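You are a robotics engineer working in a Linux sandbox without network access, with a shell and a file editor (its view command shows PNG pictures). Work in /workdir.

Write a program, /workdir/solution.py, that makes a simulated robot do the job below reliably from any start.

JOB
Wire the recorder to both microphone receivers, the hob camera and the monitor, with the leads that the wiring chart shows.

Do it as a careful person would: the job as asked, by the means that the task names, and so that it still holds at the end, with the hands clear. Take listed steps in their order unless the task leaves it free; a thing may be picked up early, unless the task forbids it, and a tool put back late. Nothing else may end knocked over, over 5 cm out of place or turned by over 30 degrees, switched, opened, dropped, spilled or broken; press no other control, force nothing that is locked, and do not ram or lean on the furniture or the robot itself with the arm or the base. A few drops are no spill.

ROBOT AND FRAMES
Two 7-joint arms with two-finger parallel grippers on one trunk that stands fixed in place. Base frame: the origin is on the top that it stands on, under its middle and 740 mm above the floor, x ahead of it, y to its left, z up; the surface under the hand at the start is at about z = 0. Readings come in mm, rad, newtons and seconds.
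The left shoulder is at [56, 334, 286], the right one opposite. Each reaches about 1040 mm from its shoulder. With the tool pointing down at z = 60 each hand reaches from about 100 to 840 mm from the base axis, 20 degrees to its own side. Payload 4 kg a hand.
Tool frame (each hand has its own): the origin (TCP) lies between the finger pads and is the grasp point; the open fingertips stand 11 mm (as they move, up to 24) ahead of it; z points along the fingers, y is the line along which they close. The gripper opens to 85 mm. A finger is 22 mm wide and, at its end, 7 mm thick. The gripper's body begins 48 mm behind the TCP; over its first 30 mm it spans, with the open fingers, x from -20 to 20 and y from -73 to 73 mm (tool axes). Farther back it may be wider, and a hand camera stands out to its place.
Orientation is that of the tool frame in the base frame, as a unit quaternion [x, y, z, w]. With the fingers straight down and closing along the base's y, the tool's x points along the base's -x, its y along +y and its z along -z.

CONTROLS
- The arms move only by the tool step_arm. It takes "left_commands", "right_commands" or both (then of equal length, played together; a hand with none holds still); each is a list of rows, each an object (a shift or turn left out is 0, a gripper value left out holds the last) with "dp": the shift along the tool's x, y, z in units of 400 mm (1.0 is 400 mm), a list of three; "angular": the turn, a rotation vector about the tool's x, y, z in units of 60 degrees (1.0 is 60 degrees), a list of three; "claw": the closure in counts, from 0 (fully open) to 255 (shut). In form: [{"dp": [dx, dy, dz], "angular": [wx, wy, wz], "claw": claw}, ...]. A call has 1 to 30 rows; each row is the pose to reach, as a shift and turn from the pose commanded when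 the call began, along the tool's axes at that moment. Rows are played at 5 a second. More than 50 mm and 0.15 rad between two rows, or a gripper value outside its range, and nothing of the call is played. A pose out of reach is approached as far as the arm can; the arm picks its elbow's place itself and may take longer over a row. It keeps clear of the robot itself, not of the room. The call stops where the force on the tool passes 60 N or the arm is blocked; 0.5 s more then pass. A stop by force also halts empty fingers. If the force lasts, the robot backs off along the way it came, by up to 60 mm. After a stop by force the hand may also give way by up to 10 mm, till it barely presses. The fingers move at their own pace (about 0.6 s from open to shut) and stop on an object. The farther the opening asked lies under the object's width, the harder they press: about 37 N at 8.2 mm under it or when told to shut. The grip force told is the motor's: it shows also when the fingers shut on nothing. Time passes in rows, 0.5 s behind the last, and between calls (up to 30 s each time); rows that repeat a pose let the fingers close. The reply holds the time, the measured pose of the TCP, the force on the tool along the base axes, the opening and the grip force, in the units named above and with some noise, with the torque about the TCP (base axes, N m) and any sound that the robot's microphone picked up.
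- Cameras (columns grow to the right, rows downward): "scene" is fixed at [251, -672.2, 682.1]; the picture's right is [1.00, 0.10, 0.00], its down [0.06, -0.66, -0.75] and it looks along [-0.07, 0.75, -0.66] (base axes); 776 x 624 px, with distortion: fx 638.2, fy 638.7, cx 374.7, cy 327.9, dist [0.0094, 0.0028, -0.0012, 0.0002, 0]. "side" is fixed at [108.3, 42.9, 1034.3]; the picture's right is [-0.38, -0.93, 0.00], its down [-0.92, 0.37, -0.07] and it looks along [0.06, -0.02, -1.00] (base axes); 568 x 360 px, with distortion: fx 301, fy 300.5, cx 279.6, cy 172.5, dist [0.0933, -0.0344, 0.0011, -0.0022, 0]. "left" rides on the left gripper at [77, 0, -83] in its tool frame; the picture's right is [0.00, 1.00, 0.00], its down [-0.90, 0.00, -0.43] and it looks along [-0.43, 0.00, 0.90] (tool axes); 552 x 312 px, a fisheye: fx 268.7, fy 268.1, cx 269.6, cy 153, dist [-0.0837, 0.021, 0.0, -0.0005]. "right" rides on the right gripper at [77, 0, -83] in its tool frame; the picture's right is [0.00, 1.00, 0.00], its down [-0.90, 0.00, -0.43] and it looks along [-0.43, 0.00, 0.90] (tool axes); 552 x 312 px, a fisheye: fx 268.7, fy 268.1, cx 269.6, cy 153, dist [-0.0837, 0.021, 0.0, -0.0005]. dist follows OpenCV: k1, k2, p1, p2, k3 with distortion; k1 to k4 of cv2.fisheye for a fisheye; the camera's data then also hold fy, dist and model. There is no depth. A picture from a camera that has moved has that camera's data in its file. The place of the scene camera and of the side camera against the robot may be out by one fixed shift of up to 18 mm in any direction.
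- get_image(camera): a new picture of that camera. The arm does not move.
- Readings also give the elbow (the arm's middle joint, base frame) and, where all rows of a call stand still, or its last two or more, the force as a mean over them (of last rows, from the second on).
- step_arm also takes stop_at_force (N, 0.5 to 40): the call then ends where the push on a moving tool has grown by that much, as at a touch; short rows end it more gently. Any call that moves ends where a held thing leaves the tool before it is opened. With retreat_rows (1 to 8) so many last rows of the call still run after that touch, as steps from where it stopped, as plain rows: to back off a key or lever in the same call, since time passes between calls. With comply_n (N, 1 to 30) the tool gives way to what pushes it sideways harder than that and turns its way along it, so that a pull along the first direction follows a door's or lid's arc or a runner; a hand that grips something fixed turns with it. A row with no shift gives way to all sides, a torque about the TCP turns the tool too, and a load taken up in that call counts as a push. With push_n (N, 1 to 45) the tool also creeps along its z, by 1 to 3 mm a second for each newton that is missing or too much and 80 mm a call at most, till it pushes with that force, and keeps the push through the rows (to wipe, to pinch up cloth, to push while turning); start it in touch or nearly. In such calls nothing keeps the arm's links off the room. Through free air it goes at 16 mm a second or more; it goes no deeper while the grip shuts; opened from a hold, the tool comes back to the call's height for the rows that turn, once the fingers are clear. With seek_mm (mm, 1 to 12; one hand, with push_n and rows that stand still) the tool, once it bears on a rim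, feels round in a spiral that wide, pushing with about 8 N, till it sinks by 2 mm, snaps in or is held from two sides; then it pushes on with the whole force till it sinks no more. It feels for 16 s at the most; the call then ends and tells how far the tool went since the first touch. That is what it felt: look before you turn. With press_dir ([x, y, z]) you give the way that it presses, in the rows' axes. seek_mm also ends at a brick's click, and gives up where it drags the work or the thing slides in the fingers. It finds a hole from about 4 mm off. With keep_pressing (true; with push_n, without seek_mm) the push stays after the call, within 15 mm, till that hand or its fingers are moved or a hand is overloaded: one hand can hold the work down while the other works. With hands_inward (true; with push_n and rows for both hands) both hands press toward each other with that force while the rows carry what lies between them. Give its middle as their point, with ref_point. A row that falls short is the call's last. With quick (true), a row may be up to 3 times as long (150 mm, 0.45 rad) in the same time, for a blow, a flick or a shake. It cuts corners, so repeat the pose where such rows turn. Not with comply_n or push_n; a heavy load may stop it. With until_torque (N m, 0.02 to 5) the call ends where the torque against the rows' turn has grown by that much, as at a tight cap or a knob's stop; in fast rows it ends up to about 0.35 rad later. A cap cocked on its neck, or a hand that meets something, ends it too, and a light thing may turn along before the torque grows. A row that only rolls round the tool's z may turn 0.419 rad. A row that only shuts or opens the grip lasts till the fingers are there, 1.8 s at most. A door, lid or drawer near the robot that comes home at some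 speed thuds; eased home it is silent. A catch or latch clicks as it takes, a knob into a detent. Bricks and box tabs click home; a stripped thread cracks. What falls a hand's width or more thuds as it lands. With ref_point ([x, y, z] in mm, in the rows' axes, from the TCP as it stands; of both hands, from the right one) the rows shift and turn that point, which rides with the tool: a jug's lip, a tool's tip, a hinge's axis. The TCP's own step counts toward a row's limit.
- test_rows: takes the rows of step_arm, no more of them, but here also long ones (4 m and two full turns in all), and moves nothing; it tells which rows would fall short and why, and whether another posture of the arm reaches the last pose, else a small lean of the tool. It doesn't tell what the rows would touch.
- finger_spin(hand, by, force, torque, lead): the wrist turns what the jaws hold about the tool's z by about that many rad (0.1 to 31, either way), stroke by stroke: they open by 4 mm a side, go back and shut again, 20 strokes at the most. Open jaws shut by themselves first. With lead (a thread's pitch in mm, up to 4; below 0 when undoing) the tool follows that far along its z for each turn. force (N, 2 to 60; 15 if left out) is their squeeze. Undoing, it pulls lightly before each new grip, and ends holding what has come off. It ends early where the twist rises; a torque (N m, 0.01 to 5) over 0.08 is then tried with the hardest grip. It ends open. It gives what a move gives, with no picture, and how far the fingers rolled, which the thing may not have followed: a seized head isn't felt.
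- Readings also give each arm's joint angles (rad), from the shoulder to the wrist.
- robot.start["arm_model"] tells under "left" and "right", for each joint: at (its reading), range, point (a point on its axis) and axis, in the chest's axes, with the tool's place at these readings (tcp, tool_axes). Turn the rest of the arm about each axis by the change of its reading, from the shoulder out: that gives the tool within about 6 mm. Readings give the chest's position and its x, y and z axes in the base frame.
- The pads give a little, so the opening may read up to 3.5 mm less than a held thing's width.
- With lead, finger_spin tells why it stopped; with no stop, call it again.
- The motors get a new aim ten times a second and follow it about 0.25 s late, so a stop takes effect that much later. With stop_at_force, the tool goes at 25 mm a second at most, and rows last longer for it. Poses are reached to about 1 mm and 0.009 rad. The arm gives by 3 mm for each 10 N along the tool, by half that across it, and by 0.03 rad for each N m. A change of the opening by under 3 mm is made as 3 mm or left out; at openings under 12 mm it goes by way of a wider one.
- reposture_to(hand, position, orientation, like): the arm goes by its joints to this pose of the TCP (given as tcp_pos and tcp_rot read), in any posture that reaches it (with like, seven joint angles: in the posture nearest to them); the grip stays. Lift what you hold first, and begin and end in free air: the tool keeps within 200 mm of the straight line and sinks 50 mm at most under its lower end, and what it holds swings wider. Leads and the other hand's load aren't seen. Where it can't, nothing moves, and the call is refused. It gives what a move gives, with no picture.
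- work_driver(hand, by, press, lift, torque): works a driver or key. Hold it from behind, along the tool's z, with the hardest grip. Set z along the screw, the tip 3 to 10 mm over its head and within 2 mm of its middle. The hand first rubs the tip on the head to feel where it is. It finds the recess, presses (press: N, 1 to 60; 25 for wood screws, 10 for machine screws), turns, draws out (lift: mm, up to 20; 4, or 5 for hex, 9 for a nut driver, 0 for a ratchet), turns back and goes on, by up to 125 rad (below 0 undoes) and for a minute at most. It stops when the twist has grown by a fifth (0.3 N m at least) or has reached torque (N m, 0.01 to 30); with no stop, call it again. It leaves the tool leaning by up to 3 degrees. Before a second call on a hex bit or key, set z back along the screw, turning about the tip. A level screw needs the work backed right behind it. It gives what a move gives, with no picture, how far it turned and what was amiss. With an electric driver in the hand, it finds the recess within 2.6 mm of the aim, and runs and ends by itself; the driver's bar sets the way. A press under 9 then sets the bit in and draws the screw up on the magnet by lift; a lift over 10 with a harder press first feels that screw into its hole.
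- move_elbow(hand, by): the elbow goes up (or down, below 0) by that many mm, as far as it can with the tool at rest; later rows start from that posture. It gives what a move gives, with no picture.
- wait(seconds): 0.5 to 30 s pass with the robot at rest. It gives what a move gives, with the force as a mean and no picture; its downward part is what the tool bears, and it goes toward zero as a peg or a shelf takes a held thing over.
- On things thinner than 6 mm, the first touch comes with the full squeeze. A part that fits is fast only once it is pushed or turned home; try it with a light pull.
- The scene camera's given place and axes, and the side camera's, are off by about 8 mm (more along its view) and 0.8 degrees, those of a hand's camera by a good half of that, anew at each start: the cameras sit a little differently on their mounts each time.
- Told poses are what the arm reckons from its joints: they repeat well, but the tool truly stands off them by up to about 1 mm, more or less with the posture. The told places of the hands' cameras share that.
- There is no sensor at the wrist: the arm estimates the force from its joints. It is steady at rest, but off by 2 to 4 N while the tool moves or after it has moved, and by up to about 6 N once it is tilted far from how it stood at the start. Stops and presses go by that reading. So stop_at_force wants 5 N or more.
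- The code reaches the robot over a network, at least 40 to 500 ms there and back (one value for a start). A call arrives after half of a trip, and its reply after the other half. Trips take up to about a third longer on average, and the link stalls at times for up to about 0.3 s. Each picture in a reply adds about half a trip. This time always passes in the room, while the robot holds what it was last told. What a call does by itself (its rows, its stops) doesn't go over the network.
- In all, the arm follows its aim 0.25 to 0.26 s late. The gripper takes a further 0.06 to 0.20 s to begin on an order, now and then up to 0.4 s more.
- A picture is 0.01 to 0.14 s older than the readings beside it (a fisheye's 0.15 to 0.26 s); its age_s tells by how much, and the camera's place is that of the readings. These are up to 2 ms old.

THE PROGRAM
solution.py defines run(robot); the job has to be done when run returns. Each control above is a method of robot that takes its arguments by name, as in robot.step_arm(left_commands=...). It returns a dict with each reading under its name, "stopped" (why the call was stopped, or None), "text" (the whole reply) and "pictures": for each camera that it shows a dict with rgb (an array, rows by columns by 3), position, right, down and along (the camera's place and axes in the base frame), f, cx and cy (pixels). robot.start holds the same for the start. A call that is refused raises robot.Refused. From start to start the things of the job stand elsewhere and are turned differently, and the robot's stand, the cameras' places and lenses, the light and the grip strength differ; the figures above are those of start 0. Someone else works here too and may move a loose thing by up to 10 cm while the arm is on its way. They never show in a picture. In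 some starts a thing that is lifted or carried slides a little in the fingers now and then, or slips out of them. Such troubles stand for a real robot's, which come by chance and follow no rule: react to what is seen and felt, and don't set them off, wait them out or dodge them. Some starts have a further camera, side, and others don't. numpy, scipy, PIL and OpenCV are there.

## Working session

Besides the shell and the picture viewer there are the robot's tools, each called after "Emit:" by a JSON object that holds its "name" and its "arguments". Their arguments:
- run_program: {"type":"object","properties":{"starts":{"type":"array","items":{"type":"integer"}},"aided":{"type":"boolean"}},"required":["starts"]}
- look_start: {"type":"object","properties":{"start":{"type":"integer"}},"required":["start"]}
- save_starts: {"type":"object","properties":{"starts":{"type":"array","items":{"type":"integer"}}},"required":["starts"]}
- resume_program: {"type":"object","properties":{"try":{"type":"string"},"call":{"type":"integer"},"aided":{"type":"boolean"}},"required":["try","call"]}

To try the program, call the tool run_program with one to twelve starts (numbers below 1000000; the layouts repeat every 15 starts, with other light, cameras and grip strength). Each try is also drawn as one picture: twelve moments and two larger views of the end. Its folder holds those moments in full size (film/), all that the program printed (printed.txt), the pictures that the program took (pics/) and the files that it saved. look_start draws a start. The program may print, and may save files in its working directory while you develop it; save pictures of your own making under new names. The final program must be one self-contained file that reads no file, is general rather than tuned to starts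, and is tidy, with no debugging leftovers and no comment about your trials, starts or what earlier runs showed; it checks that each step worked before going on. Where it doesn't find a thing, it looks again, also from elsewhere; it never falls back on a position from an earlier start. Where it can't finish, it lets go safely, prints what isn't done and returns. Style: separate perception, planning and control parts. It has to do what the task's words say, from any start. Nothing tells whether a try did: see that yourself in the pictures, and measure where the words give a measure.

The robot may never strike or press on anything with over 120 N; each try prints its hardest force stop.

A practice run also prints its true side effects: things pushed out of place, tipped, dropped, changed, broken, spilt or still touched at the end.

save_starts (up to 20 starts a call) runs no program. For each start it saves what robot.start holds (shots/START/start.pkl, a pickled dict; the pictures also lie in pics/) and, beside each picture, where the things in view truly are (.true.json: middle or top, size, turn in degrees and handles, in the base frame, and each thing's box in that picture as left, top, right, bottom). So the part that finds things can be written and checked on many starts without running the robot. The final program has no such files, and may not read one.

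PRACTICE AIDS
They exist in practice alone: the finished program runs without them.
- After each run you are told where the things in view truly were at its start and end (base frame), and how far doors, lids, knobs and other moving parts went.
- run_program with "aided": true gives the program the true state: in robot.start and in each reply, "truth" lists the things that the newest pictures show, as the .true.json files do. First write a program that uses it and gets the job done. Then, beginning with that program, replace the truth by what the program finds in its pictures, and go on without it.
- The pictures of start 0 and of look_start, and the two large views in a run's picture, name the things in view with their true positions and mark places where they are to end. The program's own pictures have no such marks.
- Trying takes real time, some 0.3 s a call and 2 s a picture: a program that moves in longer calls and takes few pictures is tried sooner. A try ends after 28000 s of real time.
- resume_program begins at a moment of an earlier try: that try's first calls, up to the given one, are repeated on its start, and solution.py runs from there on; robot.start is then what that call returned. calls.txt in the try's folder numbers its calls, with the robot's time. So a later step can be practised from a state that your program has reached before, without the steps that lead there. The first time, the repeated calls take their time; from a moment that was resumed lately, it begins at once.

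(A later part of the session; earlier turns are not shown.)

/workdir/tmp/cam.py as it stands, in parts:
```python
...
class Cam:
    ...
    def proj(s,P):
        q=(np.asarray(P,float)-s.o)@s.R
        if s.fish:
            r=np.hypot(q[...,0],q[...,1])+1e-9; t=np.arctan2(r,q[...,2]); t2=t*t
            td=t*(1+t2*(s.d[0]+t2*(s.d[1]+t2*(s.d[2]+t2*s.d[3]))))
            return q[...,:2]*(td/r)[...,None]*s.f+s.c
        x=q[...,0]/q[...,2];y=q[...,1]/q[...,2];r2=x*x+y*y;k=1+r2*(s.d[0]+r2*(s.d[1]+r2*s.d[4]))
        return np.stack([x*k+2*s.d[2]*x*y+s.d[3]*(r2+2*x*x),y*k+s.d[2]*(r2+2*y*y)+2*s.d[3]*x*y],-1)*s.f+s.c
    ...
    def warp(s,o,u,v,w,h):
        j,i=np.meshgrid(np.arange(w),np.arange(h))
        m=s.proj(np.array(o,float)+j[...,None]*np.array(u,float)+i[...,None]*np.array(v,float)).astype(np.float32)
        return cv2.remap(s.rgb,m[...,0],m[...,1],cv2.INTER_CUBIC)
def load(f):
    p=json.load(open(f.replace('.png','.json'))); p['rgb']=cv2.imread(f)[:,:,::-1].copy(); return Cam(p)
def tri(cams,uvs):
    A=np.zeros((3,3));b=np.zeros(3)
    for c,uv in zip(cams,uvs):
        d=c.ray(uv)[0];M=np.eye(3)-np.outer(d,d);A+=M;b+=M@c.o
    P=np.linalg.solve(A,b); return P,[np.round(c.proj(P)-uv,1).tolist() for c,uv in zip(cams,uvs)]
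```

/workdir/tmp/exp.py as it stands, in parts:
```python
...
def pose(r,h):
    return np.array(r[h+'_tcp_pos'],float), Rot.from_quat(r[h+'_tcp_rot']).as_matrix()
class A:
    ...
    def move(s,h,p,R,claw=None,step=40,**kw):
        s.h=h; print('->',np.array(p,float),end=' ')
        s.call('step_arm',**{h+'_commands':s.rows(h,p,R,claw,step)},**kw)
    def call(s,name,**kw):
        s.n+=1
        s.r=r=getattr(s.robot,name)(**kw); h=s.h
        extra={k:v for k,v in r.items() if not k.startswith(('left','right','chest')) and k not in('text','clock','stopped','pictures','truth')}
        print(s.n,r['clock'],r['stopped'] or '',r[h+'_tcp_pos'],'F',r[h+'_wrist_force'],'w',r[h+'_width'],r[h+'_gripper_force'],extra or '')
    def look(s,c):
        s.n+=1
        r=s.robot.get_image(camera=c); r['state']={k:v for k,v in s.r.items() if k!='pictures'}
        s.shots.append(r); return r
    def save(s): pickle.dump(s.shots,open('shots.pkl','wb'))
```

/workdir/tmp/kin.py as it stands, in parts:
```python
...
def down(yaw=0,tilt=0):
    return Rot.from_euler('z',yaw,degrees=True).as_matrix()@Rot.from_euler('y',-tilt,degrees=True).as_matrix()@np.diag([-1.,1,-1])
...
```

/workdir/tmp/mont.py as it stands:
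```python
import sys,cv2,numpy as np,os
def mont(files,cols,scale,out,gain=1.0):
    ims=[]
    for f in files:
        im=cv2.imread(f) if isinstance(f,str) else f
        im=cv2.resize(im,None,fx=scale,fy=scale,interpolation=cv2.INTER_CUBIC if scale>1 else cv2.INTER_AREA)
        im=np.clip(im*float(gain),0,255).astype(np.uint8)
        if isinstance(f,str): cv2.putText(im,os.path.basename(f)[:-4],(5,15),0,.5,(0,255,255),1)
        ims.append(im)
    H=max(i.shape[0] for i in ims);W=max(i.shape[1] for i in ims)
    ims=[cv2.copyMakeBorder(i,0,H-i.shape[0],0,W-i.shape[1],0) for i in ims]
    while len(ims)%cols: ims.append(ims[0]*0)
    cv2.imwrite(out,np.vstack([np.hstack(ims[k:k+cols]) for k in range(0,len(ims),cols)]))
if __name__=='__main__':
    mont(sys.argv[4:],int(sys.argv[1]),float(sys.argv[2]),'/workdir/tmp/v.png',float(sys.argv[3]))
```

Emit:
{"name": "run_program", "arguments": {"starts": [0]}}

```text
start 0: the program ran to its end; ended at 34 s after 32 calls; force stops 0; side effects: none; picture: runs/005_start0/film.png
truly, at the start (base frame, mm): blue lead middle [192.0, 317.0, 4.0]; blue jack plug middle [234.0, 172.0, 8.0], turned -178.0 degrees; blue jack plug middle [192.0, 154.0, 8.0], turned -175.0 degrees; red lead middle [153.0, 249.0, 3.0]; red jack plug middle [109.0, 97.0, 8.0], turned 155.0 degrees; red jack plug middle [66.0, 118.0, 8.0], turned 156.0 degrees; yellow lead middle [224.0, -139.0, 5.0]; yellow video plug middle [254.0, 4.0, 6.0], turned 0.0 degrees; yellow video plug middle [206.0, 9.0, 6.0], turned -7.0 degrees; green lead middle [191.0, -208.0, 3.0]; green video plug middle [120.0, -81.0, 6.0], turned 38.0 degrees; green video plug middle [87.0, -103.0, 6.0], turned 35.0 degrees; wiring chart middle [614.0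, -50.0, 178.0], turned -94.0 degrees
truly, at the end (base frame, mm): blue lead middle [192.0, 317.0, 4.0]; blue jack plug middle [234.0, 172.0, 8.0], turned -178.0 degrees; blue jack plug middle [192.0, 154.0, 8.0], turned -175.0 degrees; red lead middle [153.0, 249.0, 3.0]; red jack plug middle [109.0, 97.0, 8.0], turned 155.0 degrees; red jack plug middle [66.0, 118.0, 8.0], turned 156.0 degrees; yellow lead middle [195.0, -108.0, 14.0]; yellow video plug middle [302.0, -10.0, 43.0], turned -88.0 degrees; yellow video plug middle [204.0, 16.0, 6.0], turned -26.0 degrees; green lead middle [191.0, -208.0, 3.0]; green video plug middle [120.0, -81.0, 6.0], turned 38.0 degrees; green video plug middle [87.0, -103.0, 6.0], turned 35.0 degrees; wiring chart middle [614.0, -50.0, 178.0], turned -94.0 degrees
-> [254.   4. 150.] 1 2.6  [252.9, 4.3, 149.4] F [0.1, 1.1, 2.2] w 38.4 0.0 
-> [254.   0.  70.] 2 4.9  [255.2, -0.1, 70.0] F [-0.3, 0.9, 3.5] w 38.4 0.1 
-> [254.    -4.08  38.55] 4 6.2  [254.4, -4.2, 39.0] F [0.5, 0.3, 1.7] w 38.4 0.1 
-> [254.    -4.08  21.55] 6 8.1 stopped in row 2 (right hand): the force on the tool changed by as much as was asked; the commanded pose now lies on the row's line, as far along as the tool got [253.9, -3.9, 24.7] F [-1.0, 1.4, 3.6] w 38.4 0.0 {'stopped in row 2 (right hand)': "the force on the tool changed by as much as was asked; the commanded pose now lies on the row's line, as far along as the tool got"}
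-> [253.9  -3.9  26.2] 8 9.3  [254.6, -3.6, 25.7] F [-0.2, 1.7, 2.9] w 38.4 0.0 
-> [253.9  -3.9  26.2] 9 10.4  [254.0, -3.7, 26.4] F [0.2, 2.4, 1.9] w 21.1 36.8 
-> [253.9  -3.9  59.7] 11 11.8  [253.4, -4.0, 60.0] F [-1.1, 1.2, 2.7] w 21.1 37.8 
-> [250.  -10.   85.2] 13 15.5  [250.0, -10.7, 85.0] F [-0.1, 0.9, 2.0] w 20.9 36.8 
-> [250.  -10.   60.2] 15 16.8  [250.8, -9.7, 60.1] F [-0.1, -1.4, 2.2] w 20.9 36.6 
-> [278.  -10.   60.2] 19 18.6  [277.4, -9.8, 59.9] F [-0.2, -0.3, 1.7] w 20.9 37.6 
-> [310.  -10.   60.2] 21 20.2 stopped in row 1 (right hand): the force on the tool changed by as much as was asked; the commanded pose now lies on the row's line, as far along as the tool got [286.4, -9.3, 61.8] F [-0.4, 0.1, 3.5] w 20.9 37.1 {'stopped in row 1 (right hand)': "the force on the tool changed by as much as was asked; the commanded pose now lies on the row's line, as far along as the tool got"}
23 28.9 stopped in row 10 (right hand): it sank and bears again, or is held from two sides; the commanded pose is now the measured one [295.4, -8.6, 64.1] F [-1.4, 0.7, 2.0] w 20.9 36.6 {'the right tool went since the first touch': [8.1, 0.4, 2.5], 'heard': 'snap', 'stopped in row 10 (right hand)': 'it sank and bears again, or is held from two sides; the commanded pose is now the measured one'}
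26 30.6  [295.4, -8.6, 64.1] F [-1.6, 0.5, 2.0] w 20.9 37.4 
-> [295.4  -8.6  64.1] 27 31.6  [295.6, -8.7, 63.8] F [-0.1, 1.0, 2.3] w 38.8 0.0 
-> [295.4  -8.6 124.1] 29 33.1  [295.9, -8.8, 124.9] F [-0.8, -0.2, 2.6] w 38.8 0.1
```

```bash
cd /workdir; ls runs/005_start0/pics/*.png | xargs -n1 basename | tr '\n' ' '; python3 tmp/mont.py 3 1 1.3 $(ls runs/005_start0/pics/*right.png | tail -12)
```

```text
000_left.png 000_right.png 000_scene.png 000_side.png 003_right.png 006_right.png 008_right.png 012_right.png 014_right.png 017_right.png 019_right.png 020_scene.png 021_side.png 023_right.png 025_right.png 028_right.png 029_scene.png 032_right.png 034_right.png 035_scene.png 036_side.png 
```

View /workdir/tmp/v.png

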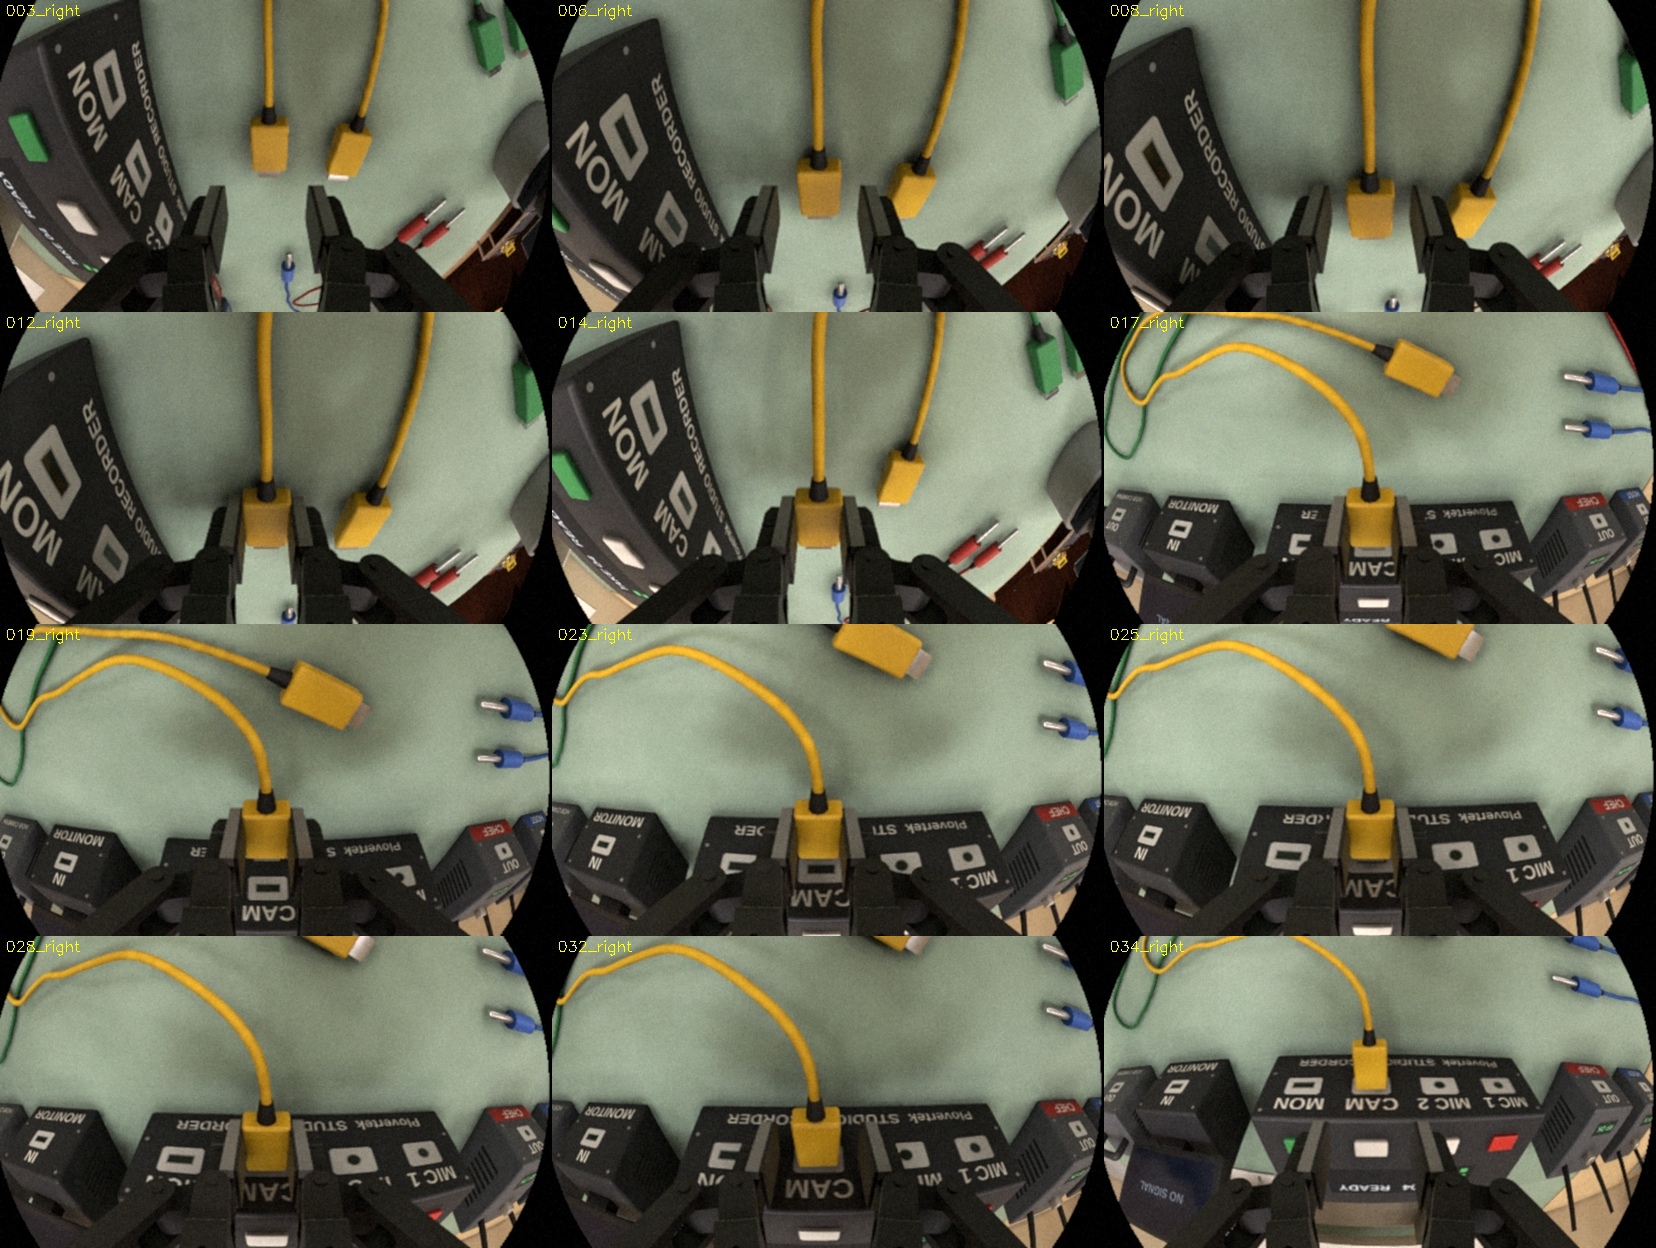

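```bash
cd /workdir
cat > solution.py <<'E'
import numpy as np, time, os, pickle, sys
sys.path.insert(0,'/workdir/tmp')
from exp import *
def run(robot):
    a=A(robot)
    a.move('left',[380,330,350],down(0,0))
    a.move('right',[330,-100,200],down(0,0)); a.look('scene');a.look('side')
    a.move('right',[330,-100,200],down(90,0)); a.look('scene');a.look('side')
    a.move('right',[330,-100,200],down(90,0),claw=140); a.look('scene');a.look('side')
    a.move('right',[330,-100,200],down(90,0),claw=255); a.look('scene');a.look('side')
    a.move('right',[250,-50,130],down(170,20),claw=0); a.look('right')
    a.move('right',[200,-100,130],down(130,20),claw=0); a.look('right')
    a.move('right',[100,-100,200],down(100,20),claw=0); a.look('right')
    a.save()
E
```

```text
(no output)
```

Emit:
{"name": "run_program", "arguments": {"starts": [7]}}

```text
start 7: the program ran to its end; ended at 17 s after 19 calls; force stops 0; side effects: none; picture: runs/006_start7/film.png
truly, at the start (base frame, mm): blue lead middle [267.0, 290.0, 3.0]; blue jack plug middle [257.0, 131.0, 8.0], turned 163.0 degrees; blue jack plug middle [210.0, 145.0, 8.0], turned 163.0 degrees; red lead middle [95.0, 147.0, 3.0]; red jack plug middle [177.0, 13.0, 8.0], turned -157.0 degrees; red jack plug middle [133.0, -6.0, 8.0], turned -157.0 degrees; yellow lead middle [284.0, -134.0, 3.0]; yellow video plug middle [301.0, 15.0, 6.0], turned 15.0 degrees; yellow video plug middle [255.0, 3.0, 6.0], turned 15.0 degrees; green lead middle [165.0, -275.0, 3.0]; green video plug middle [175.0, -128.0, 6.0], turned 6.0 degrees; green video plug middle [127.0, -133.0, 6.0], turned 6.0 degrees; wiring chart middle [605.0, 46.0, 178.0], turned -83.0 degrees
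truly, at the end (base frame, mm): blue lead middle [267.0, 290.0, 3.0]; blue jack plug middle [257.0, 131.0, 8.0], turned 163.0 degrees; blue jack plug middle [210.0, 145.0, 8.0], turned 163.0 degrees; red lead middle [95.0, 147.0, 3.0]; red jack plug middle [177.0, 13.0, 8.0], turned -157.0 degrees; red jack plug middle [133.0, -6.0, 8.0], turned -157.0 degrees; yellow lead middle [284.0, -134.0, 3.0]; yellow video plug middle [301.0, 15.0, 6.0], turned 15.0 degrees; yellow video plug middle [255.0, 3.0, 6.0], turned 15.0 degrees; green lead middle [165.0, -275.0, 3.0]; green video plug middle [175.0, -128.0, 6.0], turned 6.0 degrees; green video plug middle [127.0, -133.0, 6.0], turned 6.0 degrees; wiring chart middle [605.0, 46.0, 178.0], turned -83.0 degrees
-> [380. 330. 350.] 1 2.5  [379.9, 330.0, 350.0] F [0.8, 1.7, -1.0] w 85.2 0.1 
-> [ 330. -100.  200.] 2 4.3  [329.6, -100.4, 199.5] F [-2.4, 0.8, 2.9] w 85.2 0.0 
-> [ 330. -100.  200.] 5 8.0  [330.5, -99.1, 200.3] F [-0.7, -0.7, 2.3] w 85.2 0.0 
-> [ 330. -100.  200.] 8 9.8  [329.7, -100.5, 200.5] F [-1.0, 0.0, 2.0] w 38.4 0.1 
-> [ 330. -100.  200.] 11 11.1  [330.1, -99.6, 199.6] F [-2.2, 0.1, 2.1] w 0.0 24.7 
-> [250. -50. 130.] 14 13.2  [295.3, -79.9, 170.4] F [0.1, -0.4, 2.6] w 85.2 0.1 
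-> [ 200. -100.  130.] 16 14.8  [200.2, -99.6, 129.8] F [0.7, 1.4, 0.8] w 85.2 0.0 
-> [ 100. -100.  200.] 18 16.7  [100.0, -99.8, 199.8] F [0.2, 2.2, 0.6] w 85.2 0.1
```

```bash
cd /workdir; cat > tmp/a.py <<'E'
import sys; sys.path.insert(0,'tmp')
from cam import *
from mont import mont
S=pickle.load(open('runs/006_start7/shots.pkl','rb'))
print(S[8]['state']['text'])
ims=[]
for k in (0,2,4,6):
    C=Cam(S[k]['pictures']['scene']); 
    o=np.array([330,-100,200.]); 
    if k==0: u=np.array([0,-1.,0])
    else: u=np.array([1.,0,0])
    im=C.warp(o-u*110+[0,0,260],u*.6,[0,0,-.6],367,500)[:,:,::-1]
    im=np.clip(im*2.2,0,255).astype(np.uint8).copy()
    for z in range(-20,260,20): j=int((260-z)/.6); cv2.line(im,(0,j),(8,j),(0,255,255)); cv2.putText(im,str(z),(10,j),0,.35,(0,255,255))
    for y in range(-100,110,20): j=int((y+110)/.6); cv2.line(im,(j,492),(j,500),(0,255,255)); cv2.putText(im,str(y),(j-10,488),0,.3,(0,255,255))
    ims.append(im)
a=np.hstack(ims)
b=np.hstack([np.clip(S[k]['pictures']['right']['rgb'][:,:,::-1]*1.6,0,255).astype(np.uint8) for k in (8,9,10)])
mont([a,b],1,1,'tmp/v.png')
E
python3 tmp/a.py
```

```text
clock: 13.2
left_tcp_pos: [379.8, 330.0, 350.0]
left_tcp_rot: [0.0, 1.0, 0.0, 0.0]
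left_wrist_force: [1.0, 1.8, -0.8]
left_torque: [-0.26, 0.08, 0.13]
left_width: 85.2
left_gripper_force: 0.1
left_joint angles: [-1.019, 0.096, -1.098, 1.676, 0.087, 1.422, 3.053]
left_elbow: [70.9, 364.2, 704.8]
right_tcp_pos: [295.3, -79.9, 170.4]
right_tcp_rot: [0.874, -0.481, -0.073, -0.007]
right_wrist_force: [0.1, -0.4, 2.6]
right_torque: [-0.12, -0.23, 0.04]
right_width: 85.2
right_gripper_force: 0.1
right_joint angles: [0.084, 1.573, -2.258, 2.0, 1.187, 2.049, 3.06]
right_elbow: [481.0, -310.0, 289.8]
right hand out of reach, approached as far as the arm can: row 6 (row 6: joint 6, 7 at its end (1 is at the shoulder); short by 9.0 mm and 0.14 rad)
right joints allow a turn about the tool's z of: [6.283, 0.0]
chest position: [0.0, -0.0, 285.9]
chest axes: [[1.0, 0.0, 0.0], [0.0, 1.0, 0.0], [0.0, 0.0, 1.0]]
```

View /workdir/tmp/v.png

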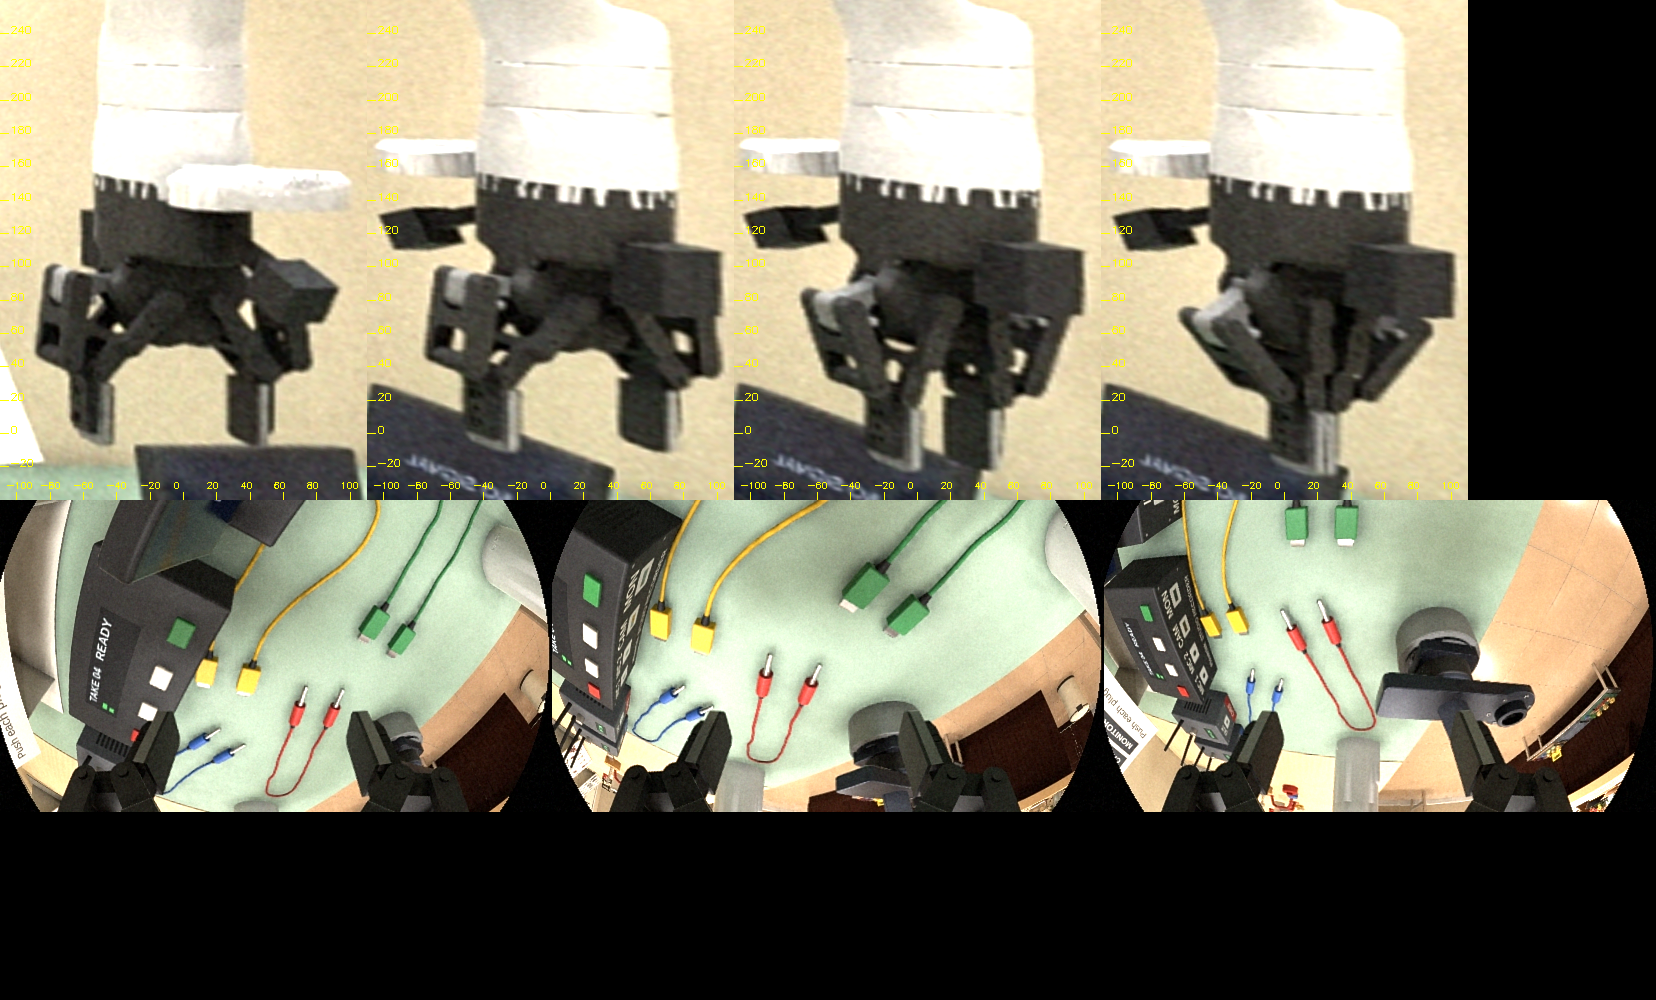

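```bash
cd /workdir
cat > solution.py <<'E'
import numpy as np, time, os, pickle, sys
sys.path.insert(0,'/workdir/tmp')
from exp import *
def run(robot):
    a=A(robot)
    a.move('right',[420,-350,350],down(0,0))
    a.move('left',[260,0,200],down(0,20)); a.look('left')
    a.move('left',[260,-120,170],down(0,25)); a.look('left')
    a.move('left',[260,-250,170],down(0,25)); a.look('left')
    a.move('left',[270,-250,90],down(0,25)); a.look('left')
    a.move('left',[260,-120,200],down(0,25)); 
    a.move('left',[330,-30,170],down(-60,25)); a.look('left')
    a.move('left',[330,-30,250],down(0,0));
    a.move('left',[330,60,170],down(90,25)); a.look('left')
    a.move('left',[250,0,150],down(170,20)); a.look('left')
    a.move('left',[180,-60,150],down(130,20)); a.look('left')
    a.move('left',[130,-130,150],down(95,20)); a.look('left')
    a.move('left',[330,60,250],down(90,0))
    a.move('left',[420,400,350],down(40,0))
    a.move('right',[300,-100,250],down(0,0))
    a.move('right',[260,200,170],down(0,25)); a.look('right')
    a.move('right',[270,280,100],down(0,25)); a.look('right')
    a.move('right',[270,200,100],down(0,25)); a.look('right')
    a.save()
E
```

```text
(no output)
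```

Emit:
{"name": "run_program", "arguments": {"starts": [2]}}

```text
start 2: the program ran to its end; ended at 43 s after 30 calls; force stops 0; side effects: none; picture: runs/007_start2/film.png
truly, at the start (base frame, mm): blue lead middle [246.0, 285.0, 3.0]; blue jack plug middle [282.0, 131.0, 8.0], turned -176.0 degrees; blue jack plug middle [234.0, 128.0, 8.0], turned -176.0 degrees; red lead middle [103.0, 135.0, 3.0]; red jack plug middle [142.0, -17.0, 8.0], turned -174.0 degrees; red jack plug middle [95.0, -22.0, 8.0], turned -174.0 degrees; yellow lead middle [265.0, -191.0, 3.0]; yellow video plug middle [242.0, -44.0, 6.0], turned 25.0 degrees; yellow video plug middle [199.0, -64.0, 6.0], turned 25.0 degrees; green lead middle [175.0, -243.0, 3.0]; green video plug middle [124.0, -105.0, 6.0], turned 30.0 degrees; green video plug middle [82.0, -129.0, 6.0], turned 30.0 degrees; wiring chart middle [607.0, 3.0, 178.0], turned -85.0 degrees
truly, at the end (base frame, mm): blue lead middle [246.0, 285.0, 3.0]; blue jack plug middle [282.0, 131.0, 8.0], turned -176.0 degrees; blue jack plug middle [234.0, 128.0, 8.0], turned -176.0 degrees; red lead middle [103.0, 135.0, 3.0]; red jack plug middle [142.0, -17.0, 8.0], turned -174.0 degrees; red jack plug middle [95.0, -22.0, 8.0], turned -174.0 degrees; yellow lead middle [265.0, -191.0, 3.0]; yellow video plug middle [242.0, -44.0, 6.0], turned 25.0 degrees; yellow video plug middle [199.0, -64.0, 6.0], turned 25.0 degrees; green lead middle [175.0, -243.0, 3.0]; green video plug middle [124.0, -105.0, 6.0], turned 30.0 degrees; green video plug middle [82.0, -129.0, 6.0], turned 30.0 degrees; wiring chart middle [607.0, 3.0, 178.0], turned -85.0 degrees
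-> [ 420. -350.  350.] 1 2.2  [419.9, -349.8, 349.7] F [-0.6, 1.0, -0.2] w 85.3 0.1 
-> [260.   0. 200.] 2 4.6  [259.6, -0.8, 200.3] F [0.8, 1.7, -0.9] w 85.3 0.2 
-> [ 260. -120.  170.] 4 6.5  [260.2, -119.4, 170.4] F [0.0, 0.9, -1.0] w 85.3 0.1 
-> [ 260. -250.  170.] 6 8.3  [259.4, -250.2, 170.3] F [0.9, 1.3, -2.2] w 85.3 0.1 
-> [ 270. -250.   90.] 8 10.0  [270.6, -249.6, 89.3] F [2.4, 0.6, -0.3] w 85.3 0.1 
-> [ 260. -120.  200.] 10 12.0  [259.5, -120.1, 200.8] F [1.8, 0.0, -0.7] w 85.3 0.1 
-> [330. -30. 170.] 11 14.7  [330.2, -29.5, 170.2] F [0.9, -1.6, -1.1] w 85.3 0.1 
-> [330. -30. 250.] 13 17.6  [330.1, -30.7, 249.8] F [0.1, -0.7, -0.8] w 85.3 0.1 
-> [330.  60. 170.] 14 21.1  [330.1, 59.0, 169.7] F [0.0, -0.6, 1.5] w 85.3 0.0 
-> [250.   0. 150.] 16 24.3  [249.6, 0.8, 149.5] F [-0.5, -0.6, 1.2] w 85.3 0.0 
-> [180. -60. 150.] 18 26.6  [180.1, -60.4, 150.7] F [0.0, 0.2, -0.1] w 85.3 0.1 
-> [ 130. -130.  150.] 20 28.6  [129.4, -129.4, 149.6] F [0.5, 1.6, 1.3] w 85.3 0.1 
-> [330.  60. 250.] 22 31.2  [330.6, 61.0, 249.5] F [-0.2, 0.7, -0.5] w 85.3 0.0 
-> [420. 400. 350.] 23 34.1  [419.7, 399.7, 349.0] F [0.1, -1.8, -1.5] w 85.3 0.0 
-> [ 300. -100.  250.] 24 36.7  [299.0, -100.4, 249.5] F [-0.6, 0.1, -0.5] w 85.3 0.1 
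-> [260. 200. 170.] 25 39.3  [261.1, 200.3, 170.9] F [-0.6, -2.4, -0.5] w 85.3 0.0 
-> [270. 280. 100.] 27 41.1  [269.6, 280.2, 100.1] F [0.5, -1.4, -0.5] w 85.3 0.0 
-> [270. 200. 100.] 29 42.8  [270.6, 199.1, 100.9] F [0.9, -0.4, -0.4] w 85.3 0.1
```

```bash
cd /workdir; python3 tmp/mont.py 3 1 1.7 $(ls runs/007_start2/pics/*.png | tail -12)
```

```text
(no output)
```

View /workdir/tmp/v.png

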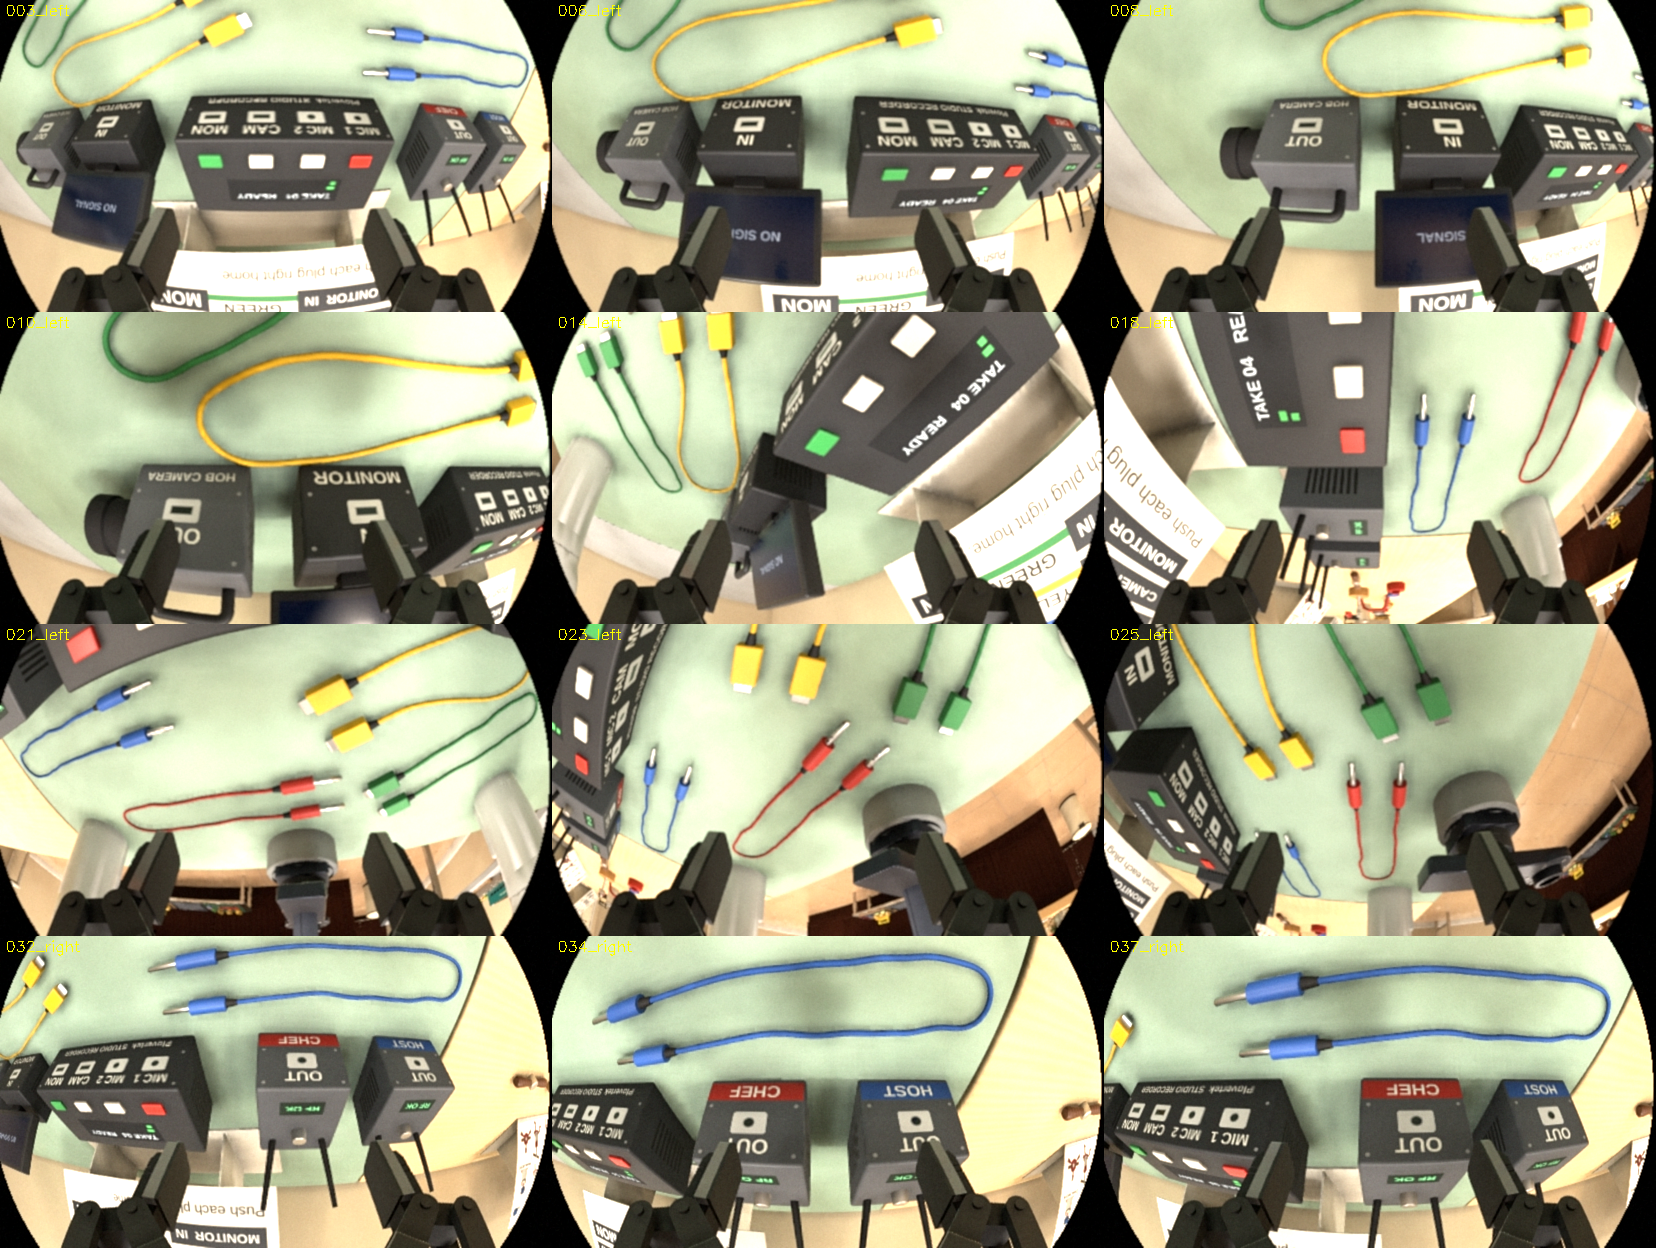

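```bash
cd /workdir; cat > tmp/a.py <<'E'
import sys,glob; sys.path.insert(0,'tmp')
from cam import *
from mont import mont
np.set_printoptions(precision=1,suppress=True)
fs=sorted(glob.glob('runs/007_start2/pics/*.png'))[-12:]
C=[load(f) for f in fs]
def T(name,*obs):
    cams=[];uv=[]
    for x,y in obs:
        i=int(y//312)*3+int(x//552);cams.append(C[i]);uv.append(np.array([x%552,y%312.]))
    print(name,*tri(cams,uv))
T('screen bottom near rec',(152,173),(821,190),(1512,190))
T('screen top near rec',(140,250),(820,283))
T('screen bottom far',(68,171),(682,190),(1375,192),(271,593))
T('screen top far',(53,232),(1376,286))
T('handle',(655,203),(1340,217),(228,614))
T('ant chef in',(432,245),(264,1208))
T('ant chef out',(468,235),(334,1205))
T('mon s',(106,121),(749,123),(1449,126),(366,511))
T('cam s',(657,119),(1307,125),(181,510))
T('chef s',(302,1061),(750,1124),(1416,1121))
T('host s',(405,1062),(916,1121),(1548,1118))
T('mon top front',(802,152),(1395,154),(294,555))
T('cam top front',(682,153),(1357,158),(251,560))
T('chef top front',(343,1092),(808,1164),(1470,1161))
c6=[load(f) for f in sorted(glob.glob('runs/006_start7/pics/*right.png'))[-1:]][0]
for nm,a,b in [('plate front near',(1422,857),(1382,676)),('plate front far top',(1420,887),(1378,712)),('rear',(1570,860),(1533,698))]:
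    print(nm,*tri([C[8],c6],[np.array([a[0]%552,a[1]%312]),np.array([b[0]-1104,b[1]-500])]))
ims=[]
for s,c in [(4,'scene'),(7,'scene'),(12,'side'),(1,'scene'),(8,'scene'),(2,'side')]:
    d=pickle.load(open(f'shots/{s}/start.pkl','rb'));Cs=Cam(d['pictures'][c])
    im=np.clip(Cs.rgb[:,:,::-1]*1.6,0,255).astype(np.uint8);k=3;im=cv2.resize(im,None,fx=k,fy=k)
    def L(P): cv2.polylines(im,[np.int32((Cs.proj(np.array(P,float))+.5)*k)],True,(0,255,255),1)
    t=np.linspace(0,6.28,30)
    L(np.c_[45*np.cos(t),45*np.sin(t),0*t]);L(np.c_[45*np.cos(t),45*np.sin(t),0*t+40])
    L([[60,-25,100],[60,25,100],[-100,25,100],[-100,-25,100]]);L([[0,0,100],[-100,0,600]])
    u,v=np.int32(Cs.proj([0,0,100.])*k);im=cv2.copyMakeBorder(im,400,400,400,400,0)[v+50:v+750,u+50:u+750];ims.append(im)
mont(ims,3,.7,'tmp/v.png')
E
python3 tmp/a.py
```

```text
screen bottom near rec [ 349.  -118.1   93.5] [[-1.2, 1.2], [2.0, 1.2], [-0.6, -2.4]]
screen top near rec [ 372.1 -120.2  168. ] [[-0.2, 0.5], [0.2, -0.7]]
screen bottom far [ 350.4 -248.8   93.7] [[-1.6, 0.4], [3.5, -2.3], [-0.8, 0.8], [-1.2, 1.3]]
screen top far [ 369.2 -247.2  170.9] [[-0.2, 0.5], [0.1, -0.7]]
handle [ 350.7 -278.   113.4] [[2.3, 0.0], [-1.4, -3.9], [-1.4, 4.9]]
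ant chef in [417.8 195.4 151.4] [[-0.2, -0.6], [0.1, 0.7]]
ant chef out [419.6 266.1 149.9] [[0.0, 0.1], [-0.0, -0.2]]
mon s [ 314.2 -183.6   47.5] [[0.2, 0.3], [-0.6, 1.1], [-0.6, -0.9], [1.3, -0.6]]
cam s [ 328.5 -311.    30.6] [[-5.2, 7.8], [2.2, -1.9], [5.0, -9.5]]
chef s [323.  230.3  44.1] [[0.0, 0.0], [-0.0, -1.2], [-0.0, 1.2]]
host s [323.5 345.9  43.1] [[7.4, 1.4], [-6.7, -0.1], [-3.1, -1.8]]
mon top front [ 414.  -197.    13.5] [[-42.8, 10.5], [21.3, 9.2], [26.1, -24.6]]
cam top front [ 338.  -261.1   66.3] [[-3.5, 4.1], [3.2, 0.6], [0.8, -7.0]]
chef top front [339.4 270.5  68.1] [[3.3, 1.1], [-2.0, 0.1], [-2.1, -1.6]]
plate front near [72.1  2.7 80.4] [[-1.8, 0.7], [1.8, -0.6]]
plate front far top [ 68.6  37.5 100.9] [[-2.8, 1.1], [2.9, -1.0]]
rear [-93.9 -26.5 115.2] [[-3.7, 2.1], [3.9, -2.1]]
```

View /workdir/tmp/v.png

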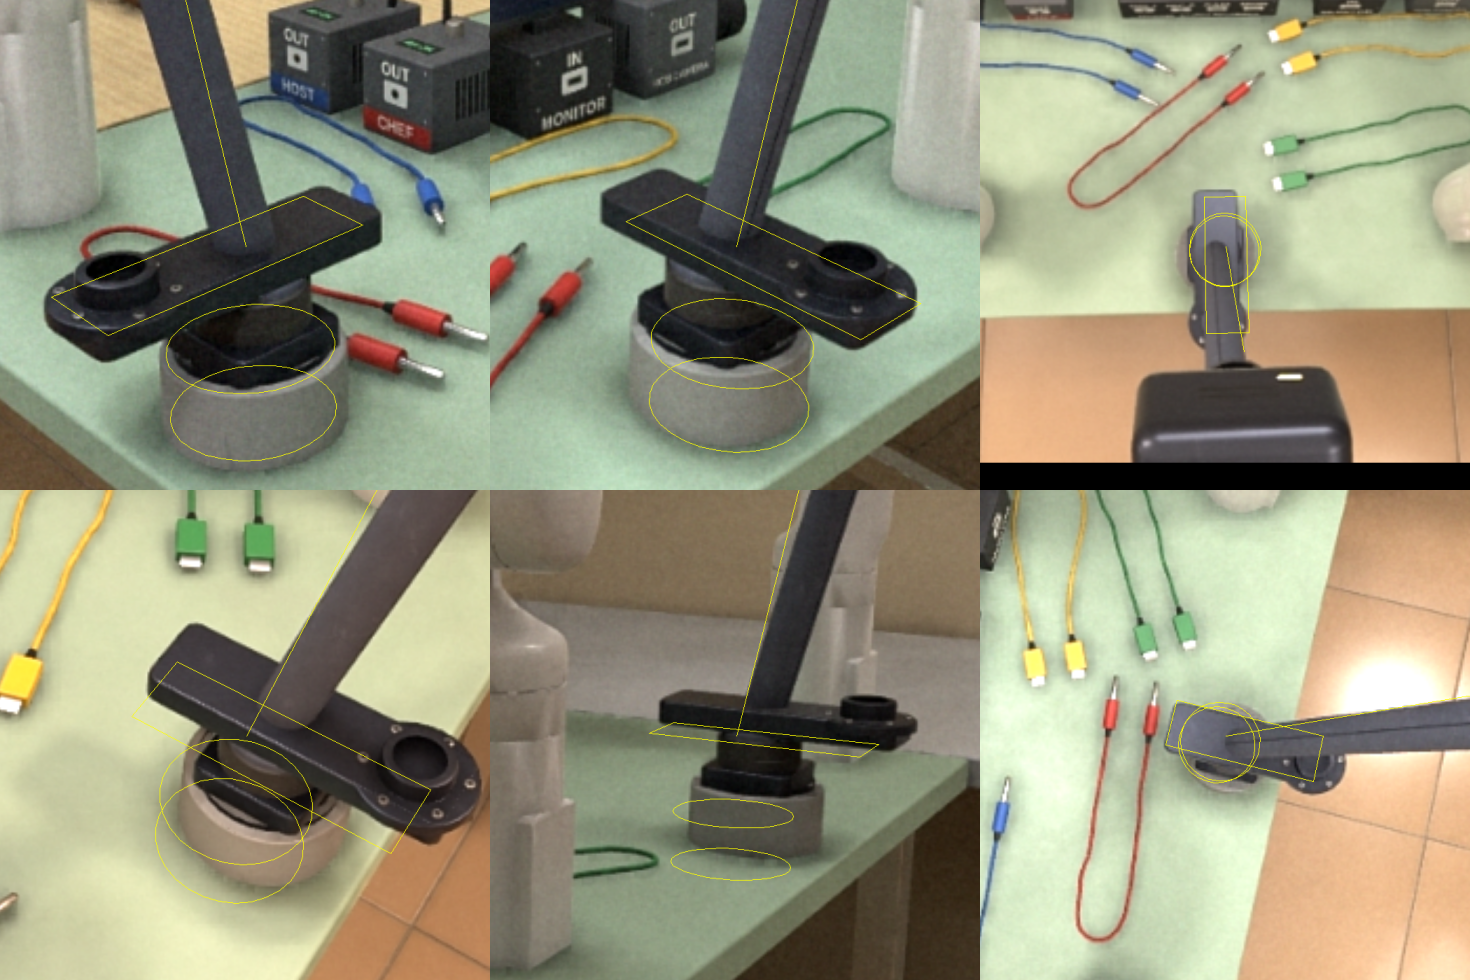

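```bash
cd /workdir
cat > solution.py <<'E'
import numpy as np, time, os, pickle, sys
sys.path.insert(0,'/workdir/tmp')
from exp import *
def tr(a,c):
    r=a.look(c); t=r.get('truth'); t=t['things'] if isinstance(t,dict) else t
    print('   ',[(x['name'][:3],x['centre'],x['yaw'],x['tilt']) for x in t if 'plug' in x['name'] and x['name'][:3] in('yel','blu')])
def run(robot):
    a=A(robot)
    a.move('right',[420,-400,350],down(0,0))
    R=down(0,5)
    a.move('left',[280,-100,200],R,claw=255)
    tip=np.array([304,-157,12.]); p=tip-R[:,2]*24+[0,0,1]
    a.move('left',p+[0,0,80],R); a.move('left',p+[0,0,8],R); tr(a,'left')
    a.move('left',p-[0,0,5],R,stop_at_force=5); tr(a,'left')
    p1,_=pose(a.r,'left')
    a.move('left',p1+[-50,25,0],R,step=5,push_n=6); tr(a,'left')
    a.move('left',p1+[-50,25,60],R); tr(a,'left')
    a.move('left',[300,200,250],R); a.move('left',[400,400,300],down(30,0))
    # blue jack (271,176) yaw 149 -> tip direction -121
    yaw=149+90-360;R=down(yaw,10);d=np.array([np.cos(np.radians(yaw)),np.sin(np.radians(yaw)),0])
    a.move('right',[260,0,250],down(-40,10),claw=160)
    c=np.array([229,201,0.])-d*12
    p=c+[0,0,1+11*np.sin(np.radians(10))]-R[:,2]*23.5
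    a.move('right',p+[0,0,100],R); tr(a,'right')
    a.move('right',p+[0,0,10],R)
    a.move('right',p-[0,0,5],R,stop_at_force=5)
    p1,_=pose(a.r,'right')
    a.move('right',p1+[0,0,1.5],R,claw=255); tr(a,'right')
    a.move('right',p1+[0,0,55],R); tr(a,'right')
    R=down(0,10)
    a.move('right',[240,38,p1[2]+55],R); tr(a,'right')
    a.move('right',[255,38,p1[2]+1.5+35.5],R); tr(a,'right')
    a.move('right',[290,38,p1[2]+1.5+35.5],R,stop_at_force=6); tr(a,'right')
    a.call('step_arm',right_commands=[{}]*10,push_n=25,seek_mm=4,press_dir=(R.T@[1,0,0]).tolist()); tr(a,'right')
    a.call('step_arm',right_commands=[{}]*10,push_n=25,press_dir=(R.T@[1,0,0]).tolist()); tr(a,'right')
    p1,_=pose(a.r,'right')
    a.move('right',p1-[3,0,0],R,stop_at_force=5); tr(a,'right')
    a.call('step_arm',right_commands=[{}]*10,push_n=25,press_dir=(R.T@[1,0,0]).tolist()); tr(a,'right')
    p1,_=pose(a.r,'right')
    a.move('right',p1,R,claw=160)
    a.move('right',p1+[0,0,60],R); tr(a,'right'); a.look('scene')
    a.save()
E
```

```text
(no output)
```

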